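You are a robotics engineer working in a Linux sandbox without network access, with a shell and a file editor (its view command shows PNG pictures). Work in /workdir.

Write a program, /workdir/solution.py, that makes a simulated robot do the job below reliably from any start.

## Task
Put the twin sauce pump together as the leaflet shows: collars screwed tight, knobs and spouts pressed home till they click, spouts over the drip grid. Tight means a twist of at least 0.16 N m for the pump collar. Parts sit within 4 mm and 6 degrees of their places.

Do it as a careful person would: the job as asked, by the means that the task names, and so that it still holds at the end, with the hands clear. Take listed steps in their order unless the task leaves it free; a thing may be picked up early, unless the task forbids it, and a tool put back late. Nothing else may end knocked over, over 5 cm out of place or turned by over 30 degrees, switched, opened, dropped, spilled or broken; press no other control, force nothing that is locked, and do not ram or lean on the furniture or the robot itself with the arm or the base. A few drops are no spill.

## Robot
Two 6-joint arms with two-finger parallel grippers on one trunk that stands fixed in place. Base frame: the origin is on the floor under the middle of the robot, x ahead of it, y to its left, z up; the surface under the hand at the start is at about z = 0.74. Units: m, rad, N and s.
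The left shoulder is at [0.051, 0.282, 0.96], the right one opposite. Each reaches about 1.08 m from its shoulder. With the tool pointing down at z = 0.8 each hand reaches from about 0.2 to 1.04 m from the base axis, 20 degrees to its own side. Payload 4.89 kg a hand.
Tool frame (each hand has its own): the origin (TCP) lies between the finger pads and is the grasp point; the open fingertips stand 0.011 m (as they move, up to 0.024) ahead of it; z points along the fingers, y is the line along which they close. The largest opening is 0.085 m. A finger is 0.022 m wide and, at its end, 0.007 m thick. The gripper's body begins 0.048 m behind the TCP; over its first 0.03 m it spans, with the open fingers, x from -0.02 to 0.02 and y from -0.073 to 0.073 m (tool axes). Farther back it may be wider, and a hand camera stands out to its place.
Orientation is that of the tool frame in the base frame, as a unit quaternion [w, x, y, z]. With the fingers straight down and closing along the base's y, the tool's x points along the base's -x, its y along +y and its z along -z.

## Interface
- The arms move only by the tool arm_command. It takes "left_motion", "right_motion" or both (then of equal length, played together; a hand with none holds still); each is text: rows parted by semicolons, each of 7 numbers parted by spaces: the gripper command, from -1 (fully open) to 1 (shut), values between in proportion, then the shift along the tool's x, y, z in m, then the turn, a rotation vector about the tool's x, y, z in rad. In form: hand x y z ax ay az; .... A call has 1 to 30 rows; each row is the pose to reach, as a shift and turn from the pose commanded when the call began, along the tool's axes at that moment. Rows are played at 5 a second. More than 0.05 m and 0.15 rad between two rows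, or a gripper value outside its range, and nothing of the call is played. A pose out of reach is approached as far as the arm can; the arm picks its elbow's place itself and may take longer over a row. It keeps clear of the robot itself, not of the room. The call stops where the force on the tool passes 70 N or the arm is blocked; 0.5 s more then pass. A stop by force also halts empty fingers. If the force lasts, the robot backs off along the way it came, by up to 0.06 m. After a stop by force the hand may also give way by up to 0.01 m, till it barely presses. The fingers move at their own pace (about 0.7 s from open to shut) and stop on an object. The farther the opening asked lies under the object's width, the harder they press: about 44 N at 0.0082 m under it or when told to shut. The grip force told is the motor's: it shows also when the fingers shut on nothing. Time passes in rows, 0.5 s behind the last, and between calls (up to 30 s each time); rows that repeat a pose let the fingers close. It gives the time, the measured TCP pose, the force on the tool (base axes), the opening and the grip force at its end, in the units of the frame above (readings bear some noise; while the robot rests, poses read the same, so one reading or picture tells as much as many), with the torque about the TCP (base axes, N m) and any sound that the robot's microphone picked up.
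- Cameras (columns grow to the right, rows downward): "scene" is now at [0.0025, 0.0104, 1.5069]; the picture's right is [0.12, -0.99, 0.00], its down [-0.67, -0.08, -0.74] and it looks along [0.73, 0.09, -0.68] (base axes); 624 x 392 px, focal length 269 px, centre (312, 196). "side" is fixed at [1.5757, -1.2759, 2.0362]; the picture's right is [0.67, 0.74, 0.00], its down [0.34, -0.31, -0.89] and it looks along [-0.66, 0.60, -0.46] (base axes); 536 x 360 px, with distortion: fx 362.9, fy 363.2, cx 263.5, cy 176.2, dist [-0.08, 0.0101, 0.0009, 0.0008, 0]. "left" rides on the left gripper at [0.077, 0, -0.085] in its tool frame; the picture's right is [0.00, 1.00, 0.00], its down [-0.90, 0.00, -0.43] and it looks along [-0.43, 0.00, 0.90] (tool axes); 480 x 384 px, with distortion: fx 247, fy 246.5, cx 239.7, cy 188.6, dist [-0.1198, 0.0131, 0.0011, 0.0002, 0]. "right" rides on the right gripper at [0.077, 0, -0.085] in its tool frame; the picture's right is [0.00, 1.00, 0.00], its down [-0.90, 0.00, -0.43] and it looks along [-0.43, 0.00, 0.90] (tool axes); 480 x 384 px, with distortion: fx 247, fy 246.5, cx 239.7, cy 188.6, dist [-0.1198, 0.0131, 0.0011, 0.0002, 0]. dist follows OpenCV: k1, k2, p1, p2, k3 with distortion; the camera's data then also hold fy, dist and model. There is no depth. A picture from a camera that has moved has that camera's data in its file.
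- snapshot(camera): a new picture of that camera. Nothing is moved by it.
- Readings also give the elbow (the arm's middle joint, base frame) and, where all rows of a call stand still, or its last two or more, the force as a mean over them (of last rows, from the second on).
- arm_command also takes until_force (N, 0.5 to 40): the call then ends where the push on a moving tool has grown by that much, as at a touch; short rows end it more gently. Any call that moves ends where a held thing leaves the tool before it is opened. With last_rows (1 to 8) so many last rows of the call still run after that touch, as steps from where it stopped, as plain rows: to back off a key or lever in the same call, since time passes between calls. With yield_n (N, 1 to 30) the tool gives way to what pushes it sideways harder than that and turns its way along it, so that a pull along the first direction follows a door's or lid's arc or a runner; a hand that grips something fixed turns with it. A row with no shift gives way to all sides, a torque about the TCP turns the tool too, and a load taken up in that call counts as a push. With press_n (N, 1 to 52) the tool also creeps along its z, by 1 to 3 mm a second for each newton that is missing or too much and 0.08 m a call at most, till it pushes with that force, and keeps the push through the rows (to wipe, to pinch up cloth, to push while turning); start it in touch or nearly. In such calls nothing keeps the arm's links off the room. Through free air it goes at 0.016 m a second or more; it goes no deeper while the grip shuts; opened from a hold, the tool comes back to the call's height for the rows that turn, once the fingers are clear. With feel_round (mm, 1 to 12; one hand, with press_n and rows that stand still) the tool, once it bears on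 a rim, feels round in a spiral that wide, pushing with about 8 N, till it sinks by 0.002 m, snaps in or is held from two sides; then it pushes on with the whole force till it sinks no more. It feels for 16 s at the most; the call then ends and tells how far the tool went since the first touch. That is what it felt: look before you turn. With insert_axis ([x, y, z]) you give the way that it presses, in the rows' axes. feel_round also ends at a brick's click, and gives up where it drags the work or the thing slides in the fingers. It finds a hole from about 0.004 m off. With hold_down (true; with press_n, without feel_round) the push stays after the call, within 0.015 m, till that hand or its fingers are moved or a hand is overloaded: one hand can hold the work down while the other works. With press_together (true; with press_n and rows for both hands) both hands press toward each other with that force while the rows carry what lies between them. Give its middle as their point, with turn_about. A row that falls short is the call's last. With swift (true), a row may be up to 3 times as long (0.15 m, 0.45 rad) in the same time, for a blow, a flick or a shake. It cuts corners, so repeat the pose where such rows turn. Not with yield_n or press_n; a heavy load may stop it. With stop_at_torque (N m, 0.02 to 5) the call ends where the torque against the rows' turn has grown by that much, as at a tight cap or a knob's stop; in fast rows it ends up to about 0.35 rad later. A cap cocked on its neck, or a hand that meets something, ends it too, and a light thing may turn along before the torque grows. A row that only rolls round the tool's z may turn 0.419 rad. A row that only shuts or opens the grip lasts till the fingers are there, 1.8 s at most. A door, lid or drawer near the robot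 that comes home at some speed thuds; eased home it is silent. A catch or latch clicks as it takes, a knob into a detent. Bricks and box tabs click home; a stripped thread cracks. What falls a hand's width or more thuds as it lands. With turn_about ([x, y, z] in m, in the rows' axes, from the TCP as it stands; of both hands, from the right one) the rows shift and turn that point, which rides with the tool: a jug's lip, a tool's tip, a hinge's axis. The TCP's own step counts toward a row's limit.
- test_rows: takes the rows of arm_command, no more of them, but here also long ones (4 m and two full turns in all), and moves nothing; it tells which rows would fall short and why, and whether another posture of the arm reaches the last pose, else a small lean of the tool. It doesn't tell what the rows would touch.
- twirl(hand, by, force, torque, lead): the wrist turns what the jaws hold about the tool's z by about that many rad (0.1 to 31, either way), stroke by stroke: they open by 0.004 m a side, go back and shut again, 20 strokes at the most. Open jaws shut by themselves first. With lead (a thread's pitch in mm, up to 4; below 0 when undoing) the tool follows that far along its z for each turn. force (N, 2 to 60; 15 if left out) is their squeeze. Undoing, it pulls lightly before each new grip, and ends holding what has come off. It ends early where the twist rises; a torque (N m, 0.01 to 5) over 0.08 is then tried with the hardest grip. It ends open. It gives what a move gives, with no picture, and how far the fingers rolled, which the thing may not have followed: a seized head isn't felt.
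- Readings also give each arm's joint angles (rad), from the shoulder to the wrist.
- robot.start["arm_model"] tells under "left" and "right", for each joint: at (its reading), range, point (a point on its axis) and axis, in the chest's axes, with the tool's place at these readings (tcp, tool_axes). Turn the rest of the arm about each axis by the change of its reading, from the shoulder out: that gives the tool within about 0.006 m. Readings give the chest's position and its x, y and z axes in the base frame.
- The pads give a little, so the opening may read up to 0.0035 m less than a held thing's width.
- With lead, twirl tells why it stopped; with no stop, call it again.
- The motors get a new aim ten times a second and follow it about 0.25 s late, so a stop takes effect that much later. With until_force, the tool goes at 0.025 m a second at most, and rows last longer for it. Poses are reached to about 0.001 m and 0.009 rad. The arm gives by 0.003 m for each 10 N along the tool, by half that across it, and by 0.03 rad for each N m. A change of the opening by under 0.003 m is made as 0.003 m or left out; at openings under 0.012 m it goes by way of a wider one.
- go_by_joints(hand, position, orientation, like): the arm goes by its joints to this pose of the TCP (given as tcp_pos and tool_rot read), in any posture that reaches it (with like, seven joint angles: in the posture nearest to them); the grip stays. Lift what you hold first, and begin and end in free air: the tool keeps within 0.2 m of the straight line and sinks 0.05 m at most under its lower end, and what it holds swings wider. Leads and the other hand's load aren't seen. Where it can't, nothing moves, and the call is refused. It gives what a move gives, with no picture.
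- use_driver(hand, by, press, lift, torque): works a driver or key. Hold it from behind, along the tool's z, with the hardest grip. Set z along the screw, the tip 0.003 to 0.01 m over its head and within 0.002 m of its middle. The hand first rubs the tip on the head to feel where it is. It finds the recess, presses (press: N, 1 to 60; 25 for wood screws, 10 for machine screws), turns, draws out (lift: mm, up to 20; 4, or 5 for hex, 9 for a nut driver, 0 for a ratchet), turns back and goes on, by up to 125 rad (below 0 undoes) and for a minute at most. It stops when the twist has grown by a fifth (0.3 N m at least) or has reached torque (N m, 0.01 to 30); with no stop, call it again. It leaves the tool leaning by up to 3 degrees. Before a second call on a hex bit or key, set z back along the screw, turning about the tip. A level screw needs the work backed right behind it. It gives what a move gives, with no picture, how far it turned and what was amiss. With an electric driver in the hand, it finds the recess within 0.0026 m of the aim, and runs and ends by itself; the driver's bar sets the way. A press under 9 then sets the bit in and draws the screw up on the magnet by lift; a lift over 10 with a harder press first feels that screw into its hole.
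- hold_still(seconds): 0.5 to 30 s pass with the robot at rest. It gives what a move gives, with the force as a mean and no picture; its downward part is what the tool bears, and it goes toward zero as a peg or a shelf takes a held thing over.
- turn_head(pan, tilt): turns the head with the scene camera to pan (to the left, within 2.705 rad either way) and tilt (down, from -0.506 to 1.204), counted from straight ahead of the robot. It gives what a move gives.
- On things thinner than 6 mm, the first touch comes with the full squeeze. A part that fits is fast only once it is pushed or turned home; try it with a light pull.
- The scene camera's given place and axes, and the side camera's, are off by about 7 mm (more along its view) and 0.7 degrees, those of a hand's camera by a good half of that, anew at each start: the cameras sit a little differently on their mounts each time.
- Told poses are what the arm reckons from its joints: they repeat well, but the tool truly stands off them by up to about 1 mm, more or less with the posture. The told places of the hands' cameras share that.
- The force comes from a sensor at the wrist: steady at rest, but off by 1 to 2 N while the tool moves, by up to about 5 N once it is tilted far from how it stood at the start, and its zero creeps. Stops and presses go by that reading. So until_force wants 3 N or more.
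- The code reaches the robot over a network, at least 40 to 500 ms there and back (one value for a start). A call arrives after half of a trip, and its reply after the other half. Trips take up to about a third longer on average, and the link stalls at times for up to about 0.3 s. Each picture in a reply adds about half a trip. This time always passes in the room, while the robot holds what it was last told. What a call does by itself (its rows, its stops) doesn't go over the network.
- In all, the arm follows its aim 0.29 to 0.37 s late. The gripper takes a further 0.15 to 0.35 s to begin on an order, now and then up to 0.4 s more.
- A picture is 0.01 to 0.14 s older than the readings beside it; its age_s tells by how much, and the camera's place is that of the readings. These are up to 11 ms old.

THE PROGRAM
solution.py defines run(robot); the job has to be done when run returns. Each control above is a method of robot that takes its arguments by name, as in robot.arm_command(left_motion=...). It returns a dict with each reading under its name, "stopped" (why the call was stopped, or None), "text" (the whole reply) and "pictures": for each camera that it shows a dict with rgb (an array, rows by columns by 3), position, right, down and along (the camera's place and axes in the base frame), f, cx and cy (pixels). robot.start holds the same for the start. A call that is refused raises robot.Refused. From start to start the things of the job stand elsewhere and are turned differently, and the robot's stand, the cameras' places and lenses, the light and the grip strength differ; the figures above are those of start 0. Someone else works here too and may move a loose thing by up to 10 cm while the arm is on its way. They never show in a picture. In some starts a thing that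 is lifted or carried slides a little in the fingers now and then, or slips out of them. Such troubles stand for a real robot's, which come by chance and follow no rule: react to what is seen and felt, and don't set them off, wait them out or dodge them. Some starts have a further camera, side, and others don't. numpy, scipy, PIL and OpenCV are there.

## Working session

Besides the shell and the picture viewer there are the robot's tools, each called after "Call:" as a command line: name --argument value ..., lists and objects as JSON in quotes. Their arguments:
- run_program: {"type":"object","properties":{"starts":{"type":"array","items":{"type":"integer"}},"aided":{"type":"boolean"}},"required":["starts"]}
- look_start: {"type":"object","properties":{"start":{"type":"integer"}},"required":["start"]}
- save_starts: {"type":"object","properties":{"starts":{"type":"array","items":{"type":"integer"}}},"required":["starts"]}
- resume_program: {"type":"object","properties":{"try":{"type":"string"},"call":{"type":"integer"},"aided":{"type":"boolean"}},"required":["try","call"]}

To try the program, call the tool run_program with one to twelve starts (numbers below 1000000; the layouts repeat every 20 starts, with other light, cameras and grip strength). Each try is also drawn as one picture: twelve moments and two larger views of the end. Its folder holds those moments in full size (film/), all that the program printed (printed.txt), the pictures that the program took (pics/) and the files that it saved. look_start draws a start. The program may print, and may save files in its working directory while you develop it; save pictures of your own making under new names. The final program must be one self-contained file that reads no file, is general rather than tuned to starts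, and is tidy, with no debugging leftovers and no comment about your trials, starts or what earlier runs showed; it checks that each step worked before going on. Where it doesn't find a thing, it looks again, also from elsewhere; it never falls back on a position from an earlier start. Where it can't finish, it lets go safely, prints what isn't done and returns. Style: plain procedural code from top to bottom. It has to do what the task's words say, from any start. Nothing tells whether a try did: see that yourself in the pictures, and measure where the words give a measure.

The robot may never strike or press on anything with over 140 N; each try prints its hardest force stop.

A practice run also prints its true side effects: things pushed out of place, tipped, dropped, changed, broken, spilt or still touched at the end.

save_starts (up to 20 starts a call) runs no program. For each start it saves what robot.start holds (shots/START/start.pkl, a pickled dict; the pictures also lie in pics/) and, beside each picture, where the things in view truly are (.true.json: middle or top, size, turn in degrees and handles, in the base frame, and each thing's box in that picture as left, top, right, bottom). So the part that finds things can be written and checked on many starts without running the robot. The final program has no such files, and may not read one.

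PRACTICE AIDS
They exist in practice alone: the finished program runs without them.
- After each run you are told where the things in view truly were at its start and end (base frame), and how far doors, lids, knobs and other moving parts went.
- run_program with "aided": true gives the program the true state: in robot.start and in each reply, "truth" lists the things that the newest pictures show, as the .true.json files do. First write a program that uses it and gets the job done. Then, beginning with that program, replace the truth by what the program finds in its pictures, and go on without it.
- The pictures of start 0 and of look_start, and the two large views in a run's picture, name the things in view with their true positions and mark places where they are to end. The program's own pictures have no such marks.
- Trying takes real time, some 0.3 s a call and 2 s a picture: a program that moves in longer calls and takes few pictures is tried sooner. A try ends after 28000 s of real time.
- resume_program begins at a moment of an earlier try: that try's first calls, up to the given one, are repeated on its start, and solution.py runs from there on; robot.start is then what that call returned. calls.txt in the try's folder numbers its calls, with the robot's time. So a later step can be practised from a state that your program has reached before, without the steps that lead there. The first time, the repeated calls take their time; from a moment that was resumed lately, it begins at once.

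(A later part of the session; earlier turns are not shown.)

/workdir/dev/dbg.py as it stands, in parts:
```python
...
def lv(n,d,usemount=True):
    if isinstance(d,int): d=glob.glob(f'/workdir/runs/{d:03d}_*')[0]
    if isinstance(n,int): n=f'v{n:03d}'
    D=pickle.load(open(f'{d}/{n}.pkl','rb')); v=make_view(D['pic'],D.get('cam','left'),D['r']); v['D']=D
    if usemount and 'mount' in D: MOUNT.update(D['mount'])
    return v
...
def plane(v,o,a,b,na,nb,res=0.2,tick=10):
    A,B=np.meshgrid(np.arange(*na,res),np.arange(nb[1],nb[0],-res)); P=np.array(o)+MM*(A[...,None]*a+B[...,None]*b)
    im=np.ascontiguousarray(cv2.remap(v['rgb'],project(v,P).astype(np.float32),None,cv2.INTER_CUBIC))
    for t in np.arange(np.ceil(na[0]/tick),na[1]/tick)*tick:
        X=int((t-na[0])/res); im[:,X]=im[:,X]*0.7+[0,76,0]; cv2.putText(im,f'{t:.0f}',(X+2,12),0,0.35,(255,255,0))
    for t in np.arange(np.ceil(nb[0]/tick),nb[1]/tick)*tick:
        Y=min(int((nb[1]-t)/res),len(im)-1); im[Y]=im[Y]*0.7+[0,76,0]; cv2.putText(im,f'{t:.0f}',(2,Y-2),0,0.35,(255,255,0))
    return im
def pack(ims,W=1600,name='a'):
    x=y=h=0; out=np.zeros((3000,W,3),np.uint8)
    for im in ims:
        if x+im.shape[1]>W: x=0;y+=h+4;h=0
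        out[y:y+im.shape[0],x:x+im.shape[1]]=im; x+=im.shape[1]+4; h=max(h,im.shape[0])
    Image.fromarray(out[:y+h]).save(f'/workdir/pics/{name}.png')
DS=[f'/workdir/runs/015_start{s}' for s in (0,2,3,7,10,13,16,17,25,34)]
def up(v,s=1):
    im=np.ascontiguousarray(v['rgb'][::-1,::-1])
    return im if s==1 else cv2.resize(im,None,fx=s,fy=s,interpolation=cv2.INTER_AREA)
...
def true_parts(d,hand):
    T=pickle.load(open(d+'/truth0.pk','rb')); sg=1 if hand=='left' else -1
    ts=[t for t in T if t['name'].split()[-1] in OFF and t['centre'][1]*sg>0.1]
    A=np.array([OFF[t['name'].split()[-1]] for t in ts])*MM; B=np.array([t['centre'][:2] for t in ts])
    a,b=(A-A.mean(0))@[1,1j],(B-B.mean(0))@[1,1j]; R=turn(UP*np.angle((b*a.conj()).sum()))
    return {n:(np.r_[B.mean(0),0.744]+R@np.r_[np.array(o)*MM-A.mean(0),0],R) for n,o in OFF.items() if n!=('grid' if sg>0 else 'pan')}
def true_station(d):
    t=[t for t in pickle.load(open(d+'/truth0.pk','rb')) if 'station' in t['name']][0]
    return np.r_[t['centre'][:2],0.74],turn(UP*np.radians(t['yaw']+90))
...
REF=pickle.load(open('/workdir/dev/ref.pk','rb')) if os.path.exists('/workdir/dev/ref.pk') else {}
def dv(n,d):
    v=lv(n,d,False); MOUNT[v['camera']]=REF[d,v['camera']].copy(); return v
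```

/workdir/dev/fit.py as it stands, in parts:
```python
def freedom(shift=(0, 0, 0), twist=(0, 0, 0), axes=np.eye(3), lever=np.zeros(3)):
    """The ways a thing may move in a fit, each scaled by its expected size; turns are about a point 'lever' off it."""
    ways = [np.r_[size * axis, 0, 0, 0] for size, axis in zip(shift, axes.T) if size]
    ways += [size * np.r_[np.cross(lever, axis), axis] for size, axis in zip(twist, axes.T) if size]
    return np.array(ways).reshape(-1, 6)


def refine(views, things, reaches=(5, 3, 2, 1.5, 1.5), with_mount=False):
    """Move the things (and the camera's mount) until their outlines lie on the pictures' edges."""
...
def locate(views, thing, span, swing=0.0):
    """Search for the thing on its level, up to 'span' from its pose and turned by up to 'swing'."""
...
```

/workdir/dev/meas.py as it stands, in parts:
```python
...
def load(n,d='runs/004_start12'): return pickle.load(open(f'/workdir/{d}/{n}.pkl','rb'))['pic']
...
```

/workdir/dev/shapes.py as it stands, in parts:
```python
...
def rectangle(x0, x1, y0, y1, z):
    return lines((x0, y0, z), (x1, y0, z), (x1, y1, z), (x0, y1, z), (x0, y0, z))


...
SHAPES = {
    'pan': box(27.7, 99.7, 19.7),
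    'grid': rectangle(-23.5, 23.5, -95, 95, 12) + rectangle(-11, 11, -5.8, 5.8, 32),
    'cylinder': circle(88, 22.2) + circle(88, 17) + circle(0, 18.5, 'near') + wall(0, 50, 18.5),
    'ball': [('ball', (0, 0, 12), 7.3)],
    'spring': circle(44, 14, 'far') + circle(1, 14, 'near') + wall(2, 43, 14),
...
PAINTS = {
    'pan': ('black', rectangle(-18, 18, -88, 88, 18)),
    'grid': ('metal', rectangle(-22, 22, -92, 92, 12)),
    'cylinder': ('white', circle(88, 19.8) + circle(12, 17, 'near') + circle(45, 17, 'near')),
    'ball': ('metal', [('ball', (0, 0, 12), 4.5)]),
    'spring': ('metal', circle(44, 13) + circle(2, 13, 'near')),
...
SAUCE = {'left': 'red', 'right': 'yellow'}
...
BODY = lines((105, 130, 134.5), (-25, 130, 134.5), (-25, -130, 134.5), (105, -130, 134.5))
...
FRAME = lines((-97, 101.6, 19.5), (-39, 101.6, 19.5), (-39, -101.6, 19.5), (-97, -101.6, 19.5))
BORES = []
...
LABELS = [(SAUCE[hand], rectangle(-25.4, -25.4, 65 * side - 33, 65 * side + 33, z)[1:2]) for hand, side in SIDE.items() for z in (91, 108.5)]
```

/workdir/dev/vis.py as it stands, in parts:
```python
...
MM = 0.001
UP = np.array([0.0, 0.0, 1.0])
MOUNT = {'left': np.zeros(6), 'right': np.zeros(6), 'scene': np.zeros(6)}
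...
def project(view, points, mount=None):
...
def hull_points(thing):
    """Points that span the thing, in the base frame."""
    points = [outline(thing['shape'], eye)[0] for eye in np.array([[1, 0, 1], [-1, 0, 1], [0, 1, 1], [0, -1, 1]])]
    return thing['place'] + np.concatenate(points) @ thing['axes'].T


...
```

View /workdir/pics/a.png

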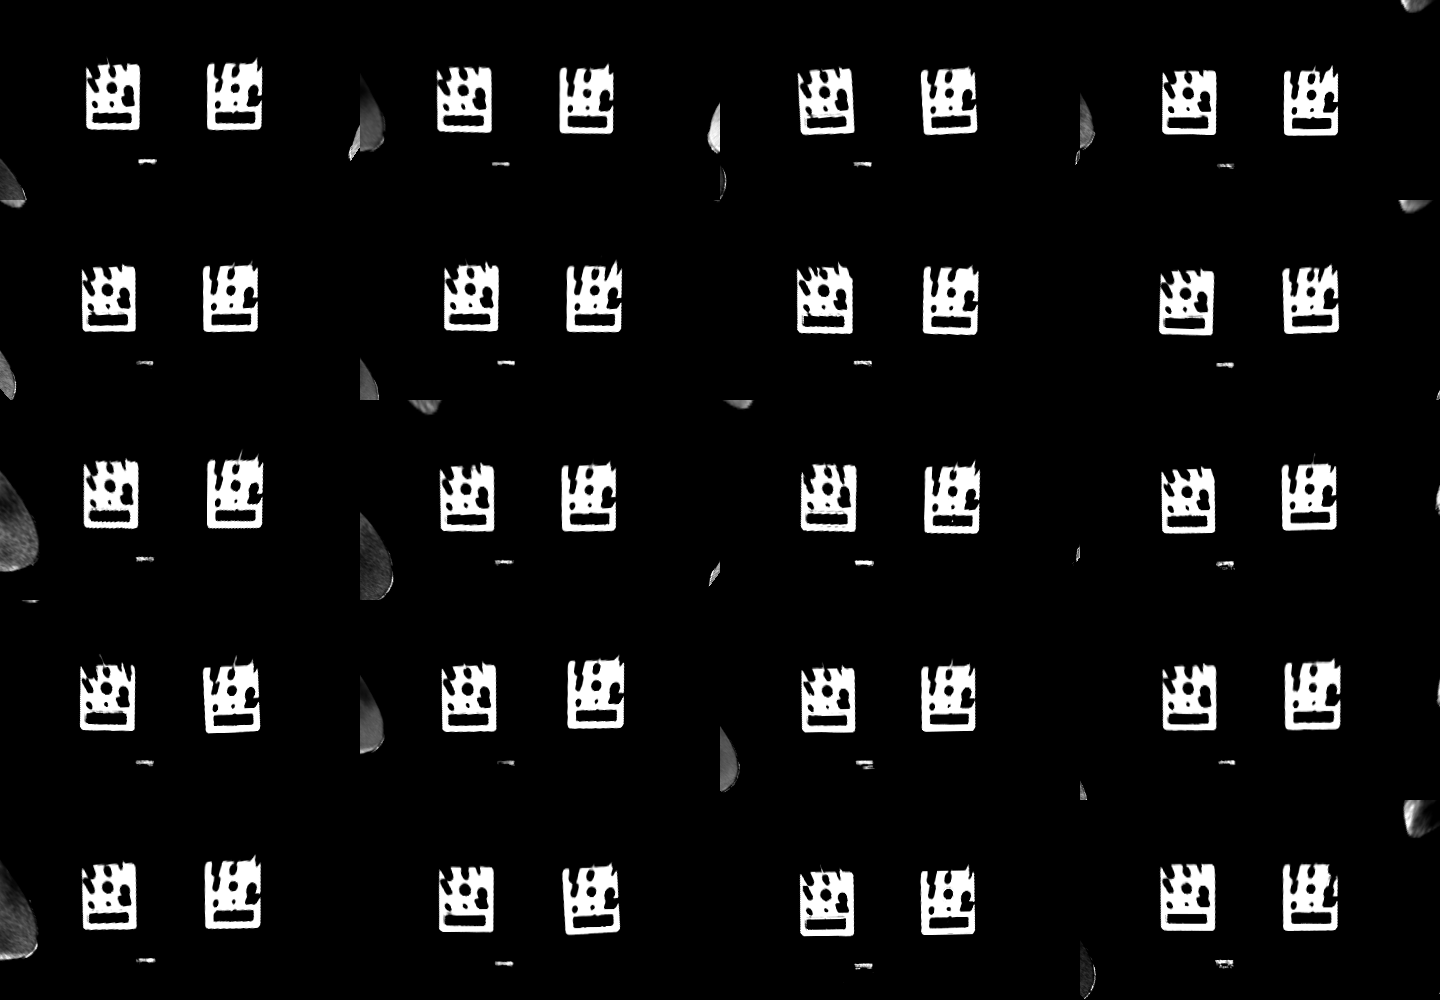

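```bash
cd /workdir/dev; cat > q.py <<'E'
exec(open('dbg.py').read())
from scipy.optimize import least_squares
SW=('pan','grid','sign','spout')
def new_part(name,hand,p):
    c,sh=PAINTS[name]
    return dict(name=name,shape=SHAPES[name],paint=[(SAUCE[hand] if c=='sauce' else c,sh)],place=p,axes=np.eye(3),free=freedom((.01,.01,.0003),(0,0,0.1*(name in SW))))
def calibrate(hand, views, tray):
    marks = [locate(views[:1], new_part(name, hand, tray), 0.15) for name in ('cylinder', 'plunger', 'collar', 'ring', 'knob')]
    marks = [mark for mark in marks if mark['score'] > 0.25]
    sights = []
    for k, mark in enumerate(marks):
        middle = (hull_points(mark) - mark['place']).mean(0) * UP
        for view in views:
            seen = locate([view], mark, 0.02)
            if seen['score'] > 0.25 and seen['count'] > 30:
                sights.append((k, view, middle, project(view, seen['place'] + middle)))
    def misses(state):
        mount, shifts = state[:6] * MM, np.c_[state[6:].reshape(-1, 2) * MM, np.zeros(len(marks))]
        return np.concatenate([project(view, marks[k]['place'] + shifts[k] + middle, mount) - pixel for k, view, middle, pixel in sights] + [0.03 * state])
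    state = least_squares(misses, np.zeros(6 + 2 * len(marks)), loss='cauchy').x * MM
    MOUNT[hand] = state[:6]
    for mark, change in zip(marks, state[6:].reshape(-1, 2)):
        mark['place'] = mark['place'] + [*change, 0]
    refine(views, marks, (3, 2, 1.5, 1.5), with_mount=True)
    return marks,len(sights)
for d in DS:
  for hand,o in (('left',0),('right',18)):
    P=true_parts(d,hand); C=P['plunger'][0]+[-0.115,0,0]+np.random.randn(3)*[.012,.012,0]
    V=[lv(o+n,d,False) for n in range(1,6)]; MOUNT[hand]=np.zeros(6); t0=time.time()
    marks,n=calibrate(hand,V,C)
    print(d[-7:],hand,len(marks),n,((MOUNT[hand]-REF[d,hand])*1000).round(1),np.mean([t['place']-P[t['name']][0] for t in marks],0).round(4)*1000,round(min(t['match'] for t in marks),2),round(time.time()-t0,1),end=' | ')
    t0=time.time()
    st=dict(shape=BODY+FRAME+BORES,paint=LABELS,place=np.array([0.93,0.05,0.74]),axes=np.eye(3),free=freedom((0.01, 0.01, 0.001), (0, 0, 0.1)))
    st=locate([lv(o+17,d,False)],st,0.15,0.3); p,R=true_station(d)
    print(np.round((st['place']-p)/MM,1),np.degrees(Rot.from_matrix(st['axes']@R.T).as_rotvec()[2]).round(1),round(st['score'],2),round(time.time()-t0,1),end=' ')
    st=locate([lv(o+18,d,False)],st,0.008,0.02)
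    print(np.round((st['place']-p)/MM,1),np.degrees(Rot.from_matrix(st['axes']@R.T).as_rotvec()[2]).round(1),round(st['score'],2))
E
python3 q.py
```

```text
_start0 left 5 21 [-0.2  0.3 -0.1  0.8  0.7 -0.1] [0.5 2.6 0. ] 0.41 1.3 | [0.1 2.  0.2] -0.5 0.42 0.9 [ 0.5  2.2 -0.4] -0.5 0.44
_start0 right 5 25 [-0.1  0.1  0.1  0.3  0.5 -1. ] [-0.4  0.4 -0. ] 0.53 1.3 | [ 0.2  0.2 -0.6] -0.2 0.53 1.1 [-0.3  0.2 -0.1] -0.4 0.57
_start2 left 5 25 [ 0.   0.3 -0.2  0.9  0.  -1.9] [-1.7 -1.6  0. ] 0.48 1.6 | [-1.1 -1.9 -0.2] 0.3 0.53 1.0 [-1.4 -2.2 -0. ] 0.3 0.58
_start2 right 5 25 [-0.2 -0.3 -0.1 -1.   0.7 -0.4] [-0.6  0.2 -0. ] 0.53 1.4 | [-0.8  0.1 -0.6] 0.2 0.49 0.9 [-0.9  0.2  0. ] 0.2 0.57
_start3 left 5 25 [ 0.9  0.   0.   0.1 -2.9 -0.8] [ 1.7 -0.4 -0. ] 0.4 1.4 | [ 2.5 -0.4 -0.1] -0.3 0.42 0.9 [ 2.3 -0.1 -0.6] -0.4 0.44
_start3 right 5 25 [-0.  -0.2 -0.  -0.8  0.5 -3. ] [ 0.3 -0.4 -0. ] 0.45 1.4 | [ 1.9 -0.2 -0.1] -0.2 0.49 1.0 [ 1.4 -0.1 -0.2] -0.1 0.52
_start7 left 5 23 [-0.  -0.  -0.3 -0.4 -0.2  2.8] [ 1.7 -0.6 -0. ] 0.5 1.4 | [ 2.2 -1.  -0.4] -0.5 0.55 0.9 [ 2.  -0.5  0. ] -0.6 0.59
_start7 right 5 25 [-0.1  0.2  0.   0.9  0.5 -1.1] [-0.4  1.2  0. ] 0.49 1.3 | [ 0.8  0.8 -0.7] -0.1 0.46 0.9 [ 0.   1.4 -0.1] -0.3 0.52
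start10 left 5 25 [ 0.1  0.5 -0.1  1.5 -0.5  0.2] [-2.4  0.8  0. ] 0.45 1.3 | [-1.8  1.4 -0.8] -0.1 0.47 0.9 [-2.3  1.5 -0.3] -0.3 0.52
start10 right 5 25 [ 0.2  0.1 -0.4  0.4 -1.   2.1] [-1.2 -0.3  0. ] 0.47 1.4 | [-0.7 -0.4 -0.3] -0.1 0.51 0.9 [-1.1  0.4  0.2] -0.4 0.58
start13 left 5 25 [-0.3  0.  -0.1  0.1  0.8  1.6] [ 2.1  0.1 -0. ] 0.49 1.3 | [2.5 0.2 0. ] 0.2 0.5 0.9 [2.  0.3 0.3] -0.1 0.57
start13 right 5 24 [-0.1  0.3 -0.1  1.1  0.1  1. ] [ 0.5 -0.9  0. ] 0.49 1.3 | [ 1.1 -0.5  0.3] 0.4 0.49 0.9 [ 1.  -0.2  0.7] 0.0 0.6
start16 left 5 25 [-0.2  0.3 -0.1  1.1  0.4  1.3] [-1.7 -1.5 -0. ] 0.4 1.3 | [-1.4 -2.1 -1. ] -0.0 0.42 0.9 [-2.1 -2.3 -0.8] -0.4 0.45
start16 right 5 25 [-0.4  0.1  0.1  0.3  1.3  0.1] [-0.8  0.7  0. ] 0.54 1.3 | [-0.5  0.5 -0.6] 0.0 0.55 1.0 [-0.9  0.5 -0.2] -0.1 0.59
start17 left 5 25 [-0.   0.2 -0.1  0.8  0.2 -0.9] [ 0.4 -1.8  0. ] 0.45 1.4 | [ 0.8 -1.4 -0.3] 0.2 0.45 1.1 [ 1.1 -2.1 -0. ] -0.0 0.53
start17 right 5 25 [-0.3  0.3  0.3  1.2  1.   0.2] [ 0.5 -1.2  0. ] 0.48 1.6 | [ 2.4 -1.3 -0.5] 0.0 0.45 1.1 [ 1.8 -1.2 -0.1] -0.3 0.57
start25 left 5 25 [ 0.1  0.1 -0.2  0.1  0.  -1.4] [-1.   0.6  0. ] 0.46 1.4 | [-1.2  1.3 -0.7] 0.5 0.47 0.9 [-1.1  0.9 -0.3] 0.3 0.51
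start25 right 5 25 [ 0.4 -0.   0.2 -0.1 -1.2  0.2] [-0.2 -0.3 -0. ] 0.5 1.3 | [ 0.6  0.1 -0.5] 0.2 0.54 0.9 [0.6 0.2 0.1] 0.2 0.59
start34 left 5 25 [-0.4  0.2  0.   1.   1.6 -1.7] [ 1.4 -2.  -0. ] 0.48 1.4 | [ 2.3 -2.5 -0.8] 0.1 0.46 1.0 [ 1.5 -2.4 -0.5] 0.1 0.54
start34 right 5 25 [ 0.   0.  -0.   0.   0.  -1.8] [ 0.3 -0.8 -0. ] 0.52 1.4 | [ 0.9 -1.1 -0.1] 0.2 0.51 1.0 [ 0.6 -1.3 -0.2] 0.1 0.58
```

```bash
cd /workdir/dev; cat > q.py <<'E'
exec(open('dbg.py').read())
d=DS[0]; P=true_parts(d,'right'); p,R=P['plunger']
C=p+R@[-0.115,0,0]
v=dv(19,d)
ims=[plane(v,C+z*UP,-R[:,1],R[:,0],(-160,160),(-180,180),0.45,20) for z in (0.004,)]
v=dv(23,d)
ims+=[cv2.resize(up(v),None,fx=1.8,fy=1.8,interpolation=cv2.INTER_CUBIC)]
pack(ims)
for d in DS[:5]:
  for hand,o in (('left',0),('right',18)):
    P=true_parts(d,hand); p,R=P['plunger']; C=p+R@[-0.115,0,0]
    V=[dv(o+n,d) for n in range(1,6)]
    t=dict(shape=rectangle(-159,159,-137,137,2),paint=[('blue',rectangle(-150,150,-128,128,0))],place=C+[0.012,-0.01,0],axes=np.eye(3),free=freedom((.01,.01,0),(0,0,.1)))
    t=locate(V,t,0.03,0.1)
    print(np.round((t['place']-C)/MM,1),np.degrees(Rot.from_matrix(t['axes']@R.T).as_rotvec()[2]).round(1),round(t['score'],2),round(t['match'],2))
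E
python3 q.py
```

```text
[-2.   2.9  0. ] -0.3 0.29 0.32
[-2.6  0.9  0. ] 0.0 0.37 0.4
[-3.4 -1.5  0. ] -0.3 0.34 0.36
[-2.8  0.7  0. ] 0.2 0.37 0.4
[-0.5 -0.6  0. ] -0.4 0.27 0.3
[-1.7 -0.1  0. ] -0.0 0.33 0.37
[-0.1 -0.4  0. ] -0.3 0.3 0.33
[-3.   1.6  0. ] 0.1 0.32 0.35
[-4.5  0.9  0. ] -0.3 0.32 0.34
[-3.4  0.4  0. ] 0.2 0.34 0.37
```

View /workdir/pics/a.png

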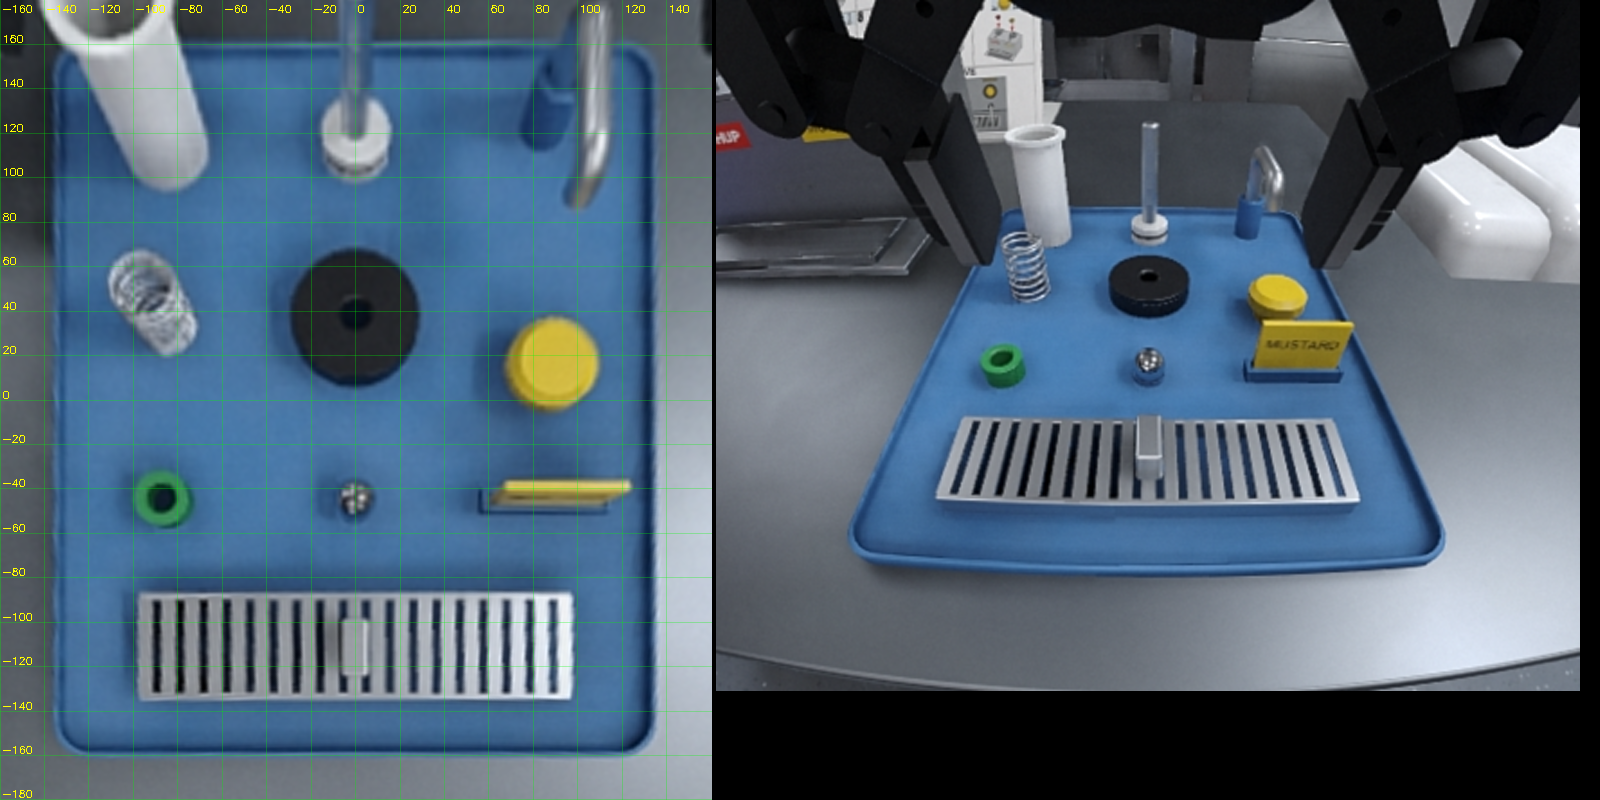

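```bash
cd /workdir/dev; grep -h -E "shut|lower|press|open" ../runs/009*/printed.txt | cut -c1-170 | head -24; grep -h -A6 -i "twirl\|rolled" ../runs/012*/printed.txt | cut -c1-330 | head -20; python3 -c "
import pickle
r=pickle.load(open('/workdir/shots/0/start.pkl','rb'))
print(r.keys()); print(r['arm_model']['left']['range'])"; tail -5 ../runs/014*/calls.txt | cut -c1-200
```

```text
 shut [681.4 450.6 778.6] F [ 0.1  0.7 -0.9] T [-0.1  -0.04  0.04] o 0.003 g 34.2  
  lower [-67.9  -0.6  22.8] F [-0.3  0.3 -0.5] Tz 0.02 o 0.003 the force on the tool changed by as much 
  open [-67.9  -0.6  22.8] F [-0.6  0.3 -0.2] Tz 0.01 o 0.0107  
 shut [ 680.8 -265.   787.6] F [ 0.5 -0.8  0. ] T [0.15 0.06 0.03] o 0.0118 g 38.8  
  lower [-67.3   0.   25.9] F [0.9 0.1 0.6] Tz 0.0 o 0.0118  the force on the tool changed by as muc 
  open [-67.4  -0.1  26. ] F [ 0.4 -0.2  0.5] Tz 0.04 o 0.0204  
 shut [911.4 438.4 848.2] F [ 0.2  0.1 -0.2] T [0.   0.02 0.03] o 0.0444 g 38.7  
  lower [ 49.9  65.2 138.8] F [-0.4 -0.5 -0.9] Tz 0.02 o 0.0444  
  lower [49.6 65.3 67.7] F [-0.2  0.   0.5] Tz 0.03 o 0.0444  the force on the tool changed by as muc 
  open [49.6 65.3 67.7] F [-0.4  0.3 -0.3] Tz 0.03 o 0.0533  
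 shut [ 906.1 -167.3  848.6] F [-0.1 -0.5 -0.1] T [ 0.03 -0.02  0.01] o 0.0444 g 38.8  
  lower [ 49.5 -65.4 139.2] F [ 0.3 -0.4  0. ] Tz 0.03 o 0.0444  
  lower [ 50.  -64.7  66.5] F [ 0.4 -0.8  0.8] Tz 0.03 o 0.0444 : the force on the tool changed by as mu 
  open [ 50.  -64.7  66.5] F [ 0.3 -0.8  0.3] Tz 0.02 o 0.0533  
  twirl [ 48.7  66.6 146.2] F [ 0.2  0.2 -0.4] Tz 0.01 o 0.0692  ['fingers rolled: 3.107', 'strokes: 3']
-59 [ 0.23   0.829  0.     0.981  1.806  1.573 -0.796] 501.0 None
[([0.802, 0.109, 0.893], 89.0, 0, [0.885, 0.901])]
  twirl [ 49.6  66.6 145.2] F [ 0.2  0.  -0.4] Tz 0.03 o 0.0688  ['fingers rolled: 3.107', 'strokes: 3']
-117 [ 0.234  0.829  0.     0.986  1.815  1.581 -1.805] 519.6 None
[([0.802, 0.109, 0.891], -89.0, 0, [0.883, 0.899])]
  twirl [ 49.9  66.5 144.3] F [ 0.1 -0.6 -0.7] Tz 0.03 o 0.0699  ['fingers rolled: 3.107', 'strokes: 3']
-114 [ 0.232  0.82   0.     1.009  1.845  1.58  -1.751] 545.4 None
[([0.802, 0.109, 0.89], 93.0, 0, [0.882, 0.898])]
  twirl [ 49.9  66.4 143.5] F [-0.2  0.3 -0.2] Tz 0.02 o 0.0699  the torque asked for ['fingers rolled: 2.967', 'strokes: 4']
-109 [ 0.234  0.819  0.     1.012  1.848  1.58  -1.674] 580.1 the twist at the wrist rose to the torque asked for
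[([0.802, 0.109, 0.888], -85.0, 0, [0.88, 0.896])]
time_s: 580.1
left_tcp_pos: [0.8018, 0.1081, 0.909]
left_tool_rot: [0.004, 0.815, 0.579, 0.009]
left_force: [-0.2, 0.3, -0.2]
--
fingers rolled: 2.967
strokes: 4
stopped: the twist at the wrist rose to the torque asked for
dict_keys(['stopped', 'text', 'time_s', 'left_tcp_pos', 'left_tool_rot', 'left_force', 'left_wrist_torque', 'left_opening', 'left_finger_force', 'left_joint angles', 'left_elbow', 'right_tcp_pos', 'right_tool_rot', 'right_force', 'right_wrist_torque', 'right_opening', 'right_finger_force', 'right_joint angles', 'right_elbow', 'chest position', 'chest axes', 'head pan, tilt', 'pictures', 'arm_model'])
[[-2.96706, 2.96706], [-1.65806, 1.95477], [0.0, 0.0], [0.03491, 2.86234], [-1.15192, 4.76475], [-2.96706, 2.96706], [-3.05433, 3.05433]]
640 1072.3 s arm_command
641 1074.3 s arm_command
642 1074.3 s snapshot
643 1077.5 s arm_command
644 1078.4 s arm_command
```

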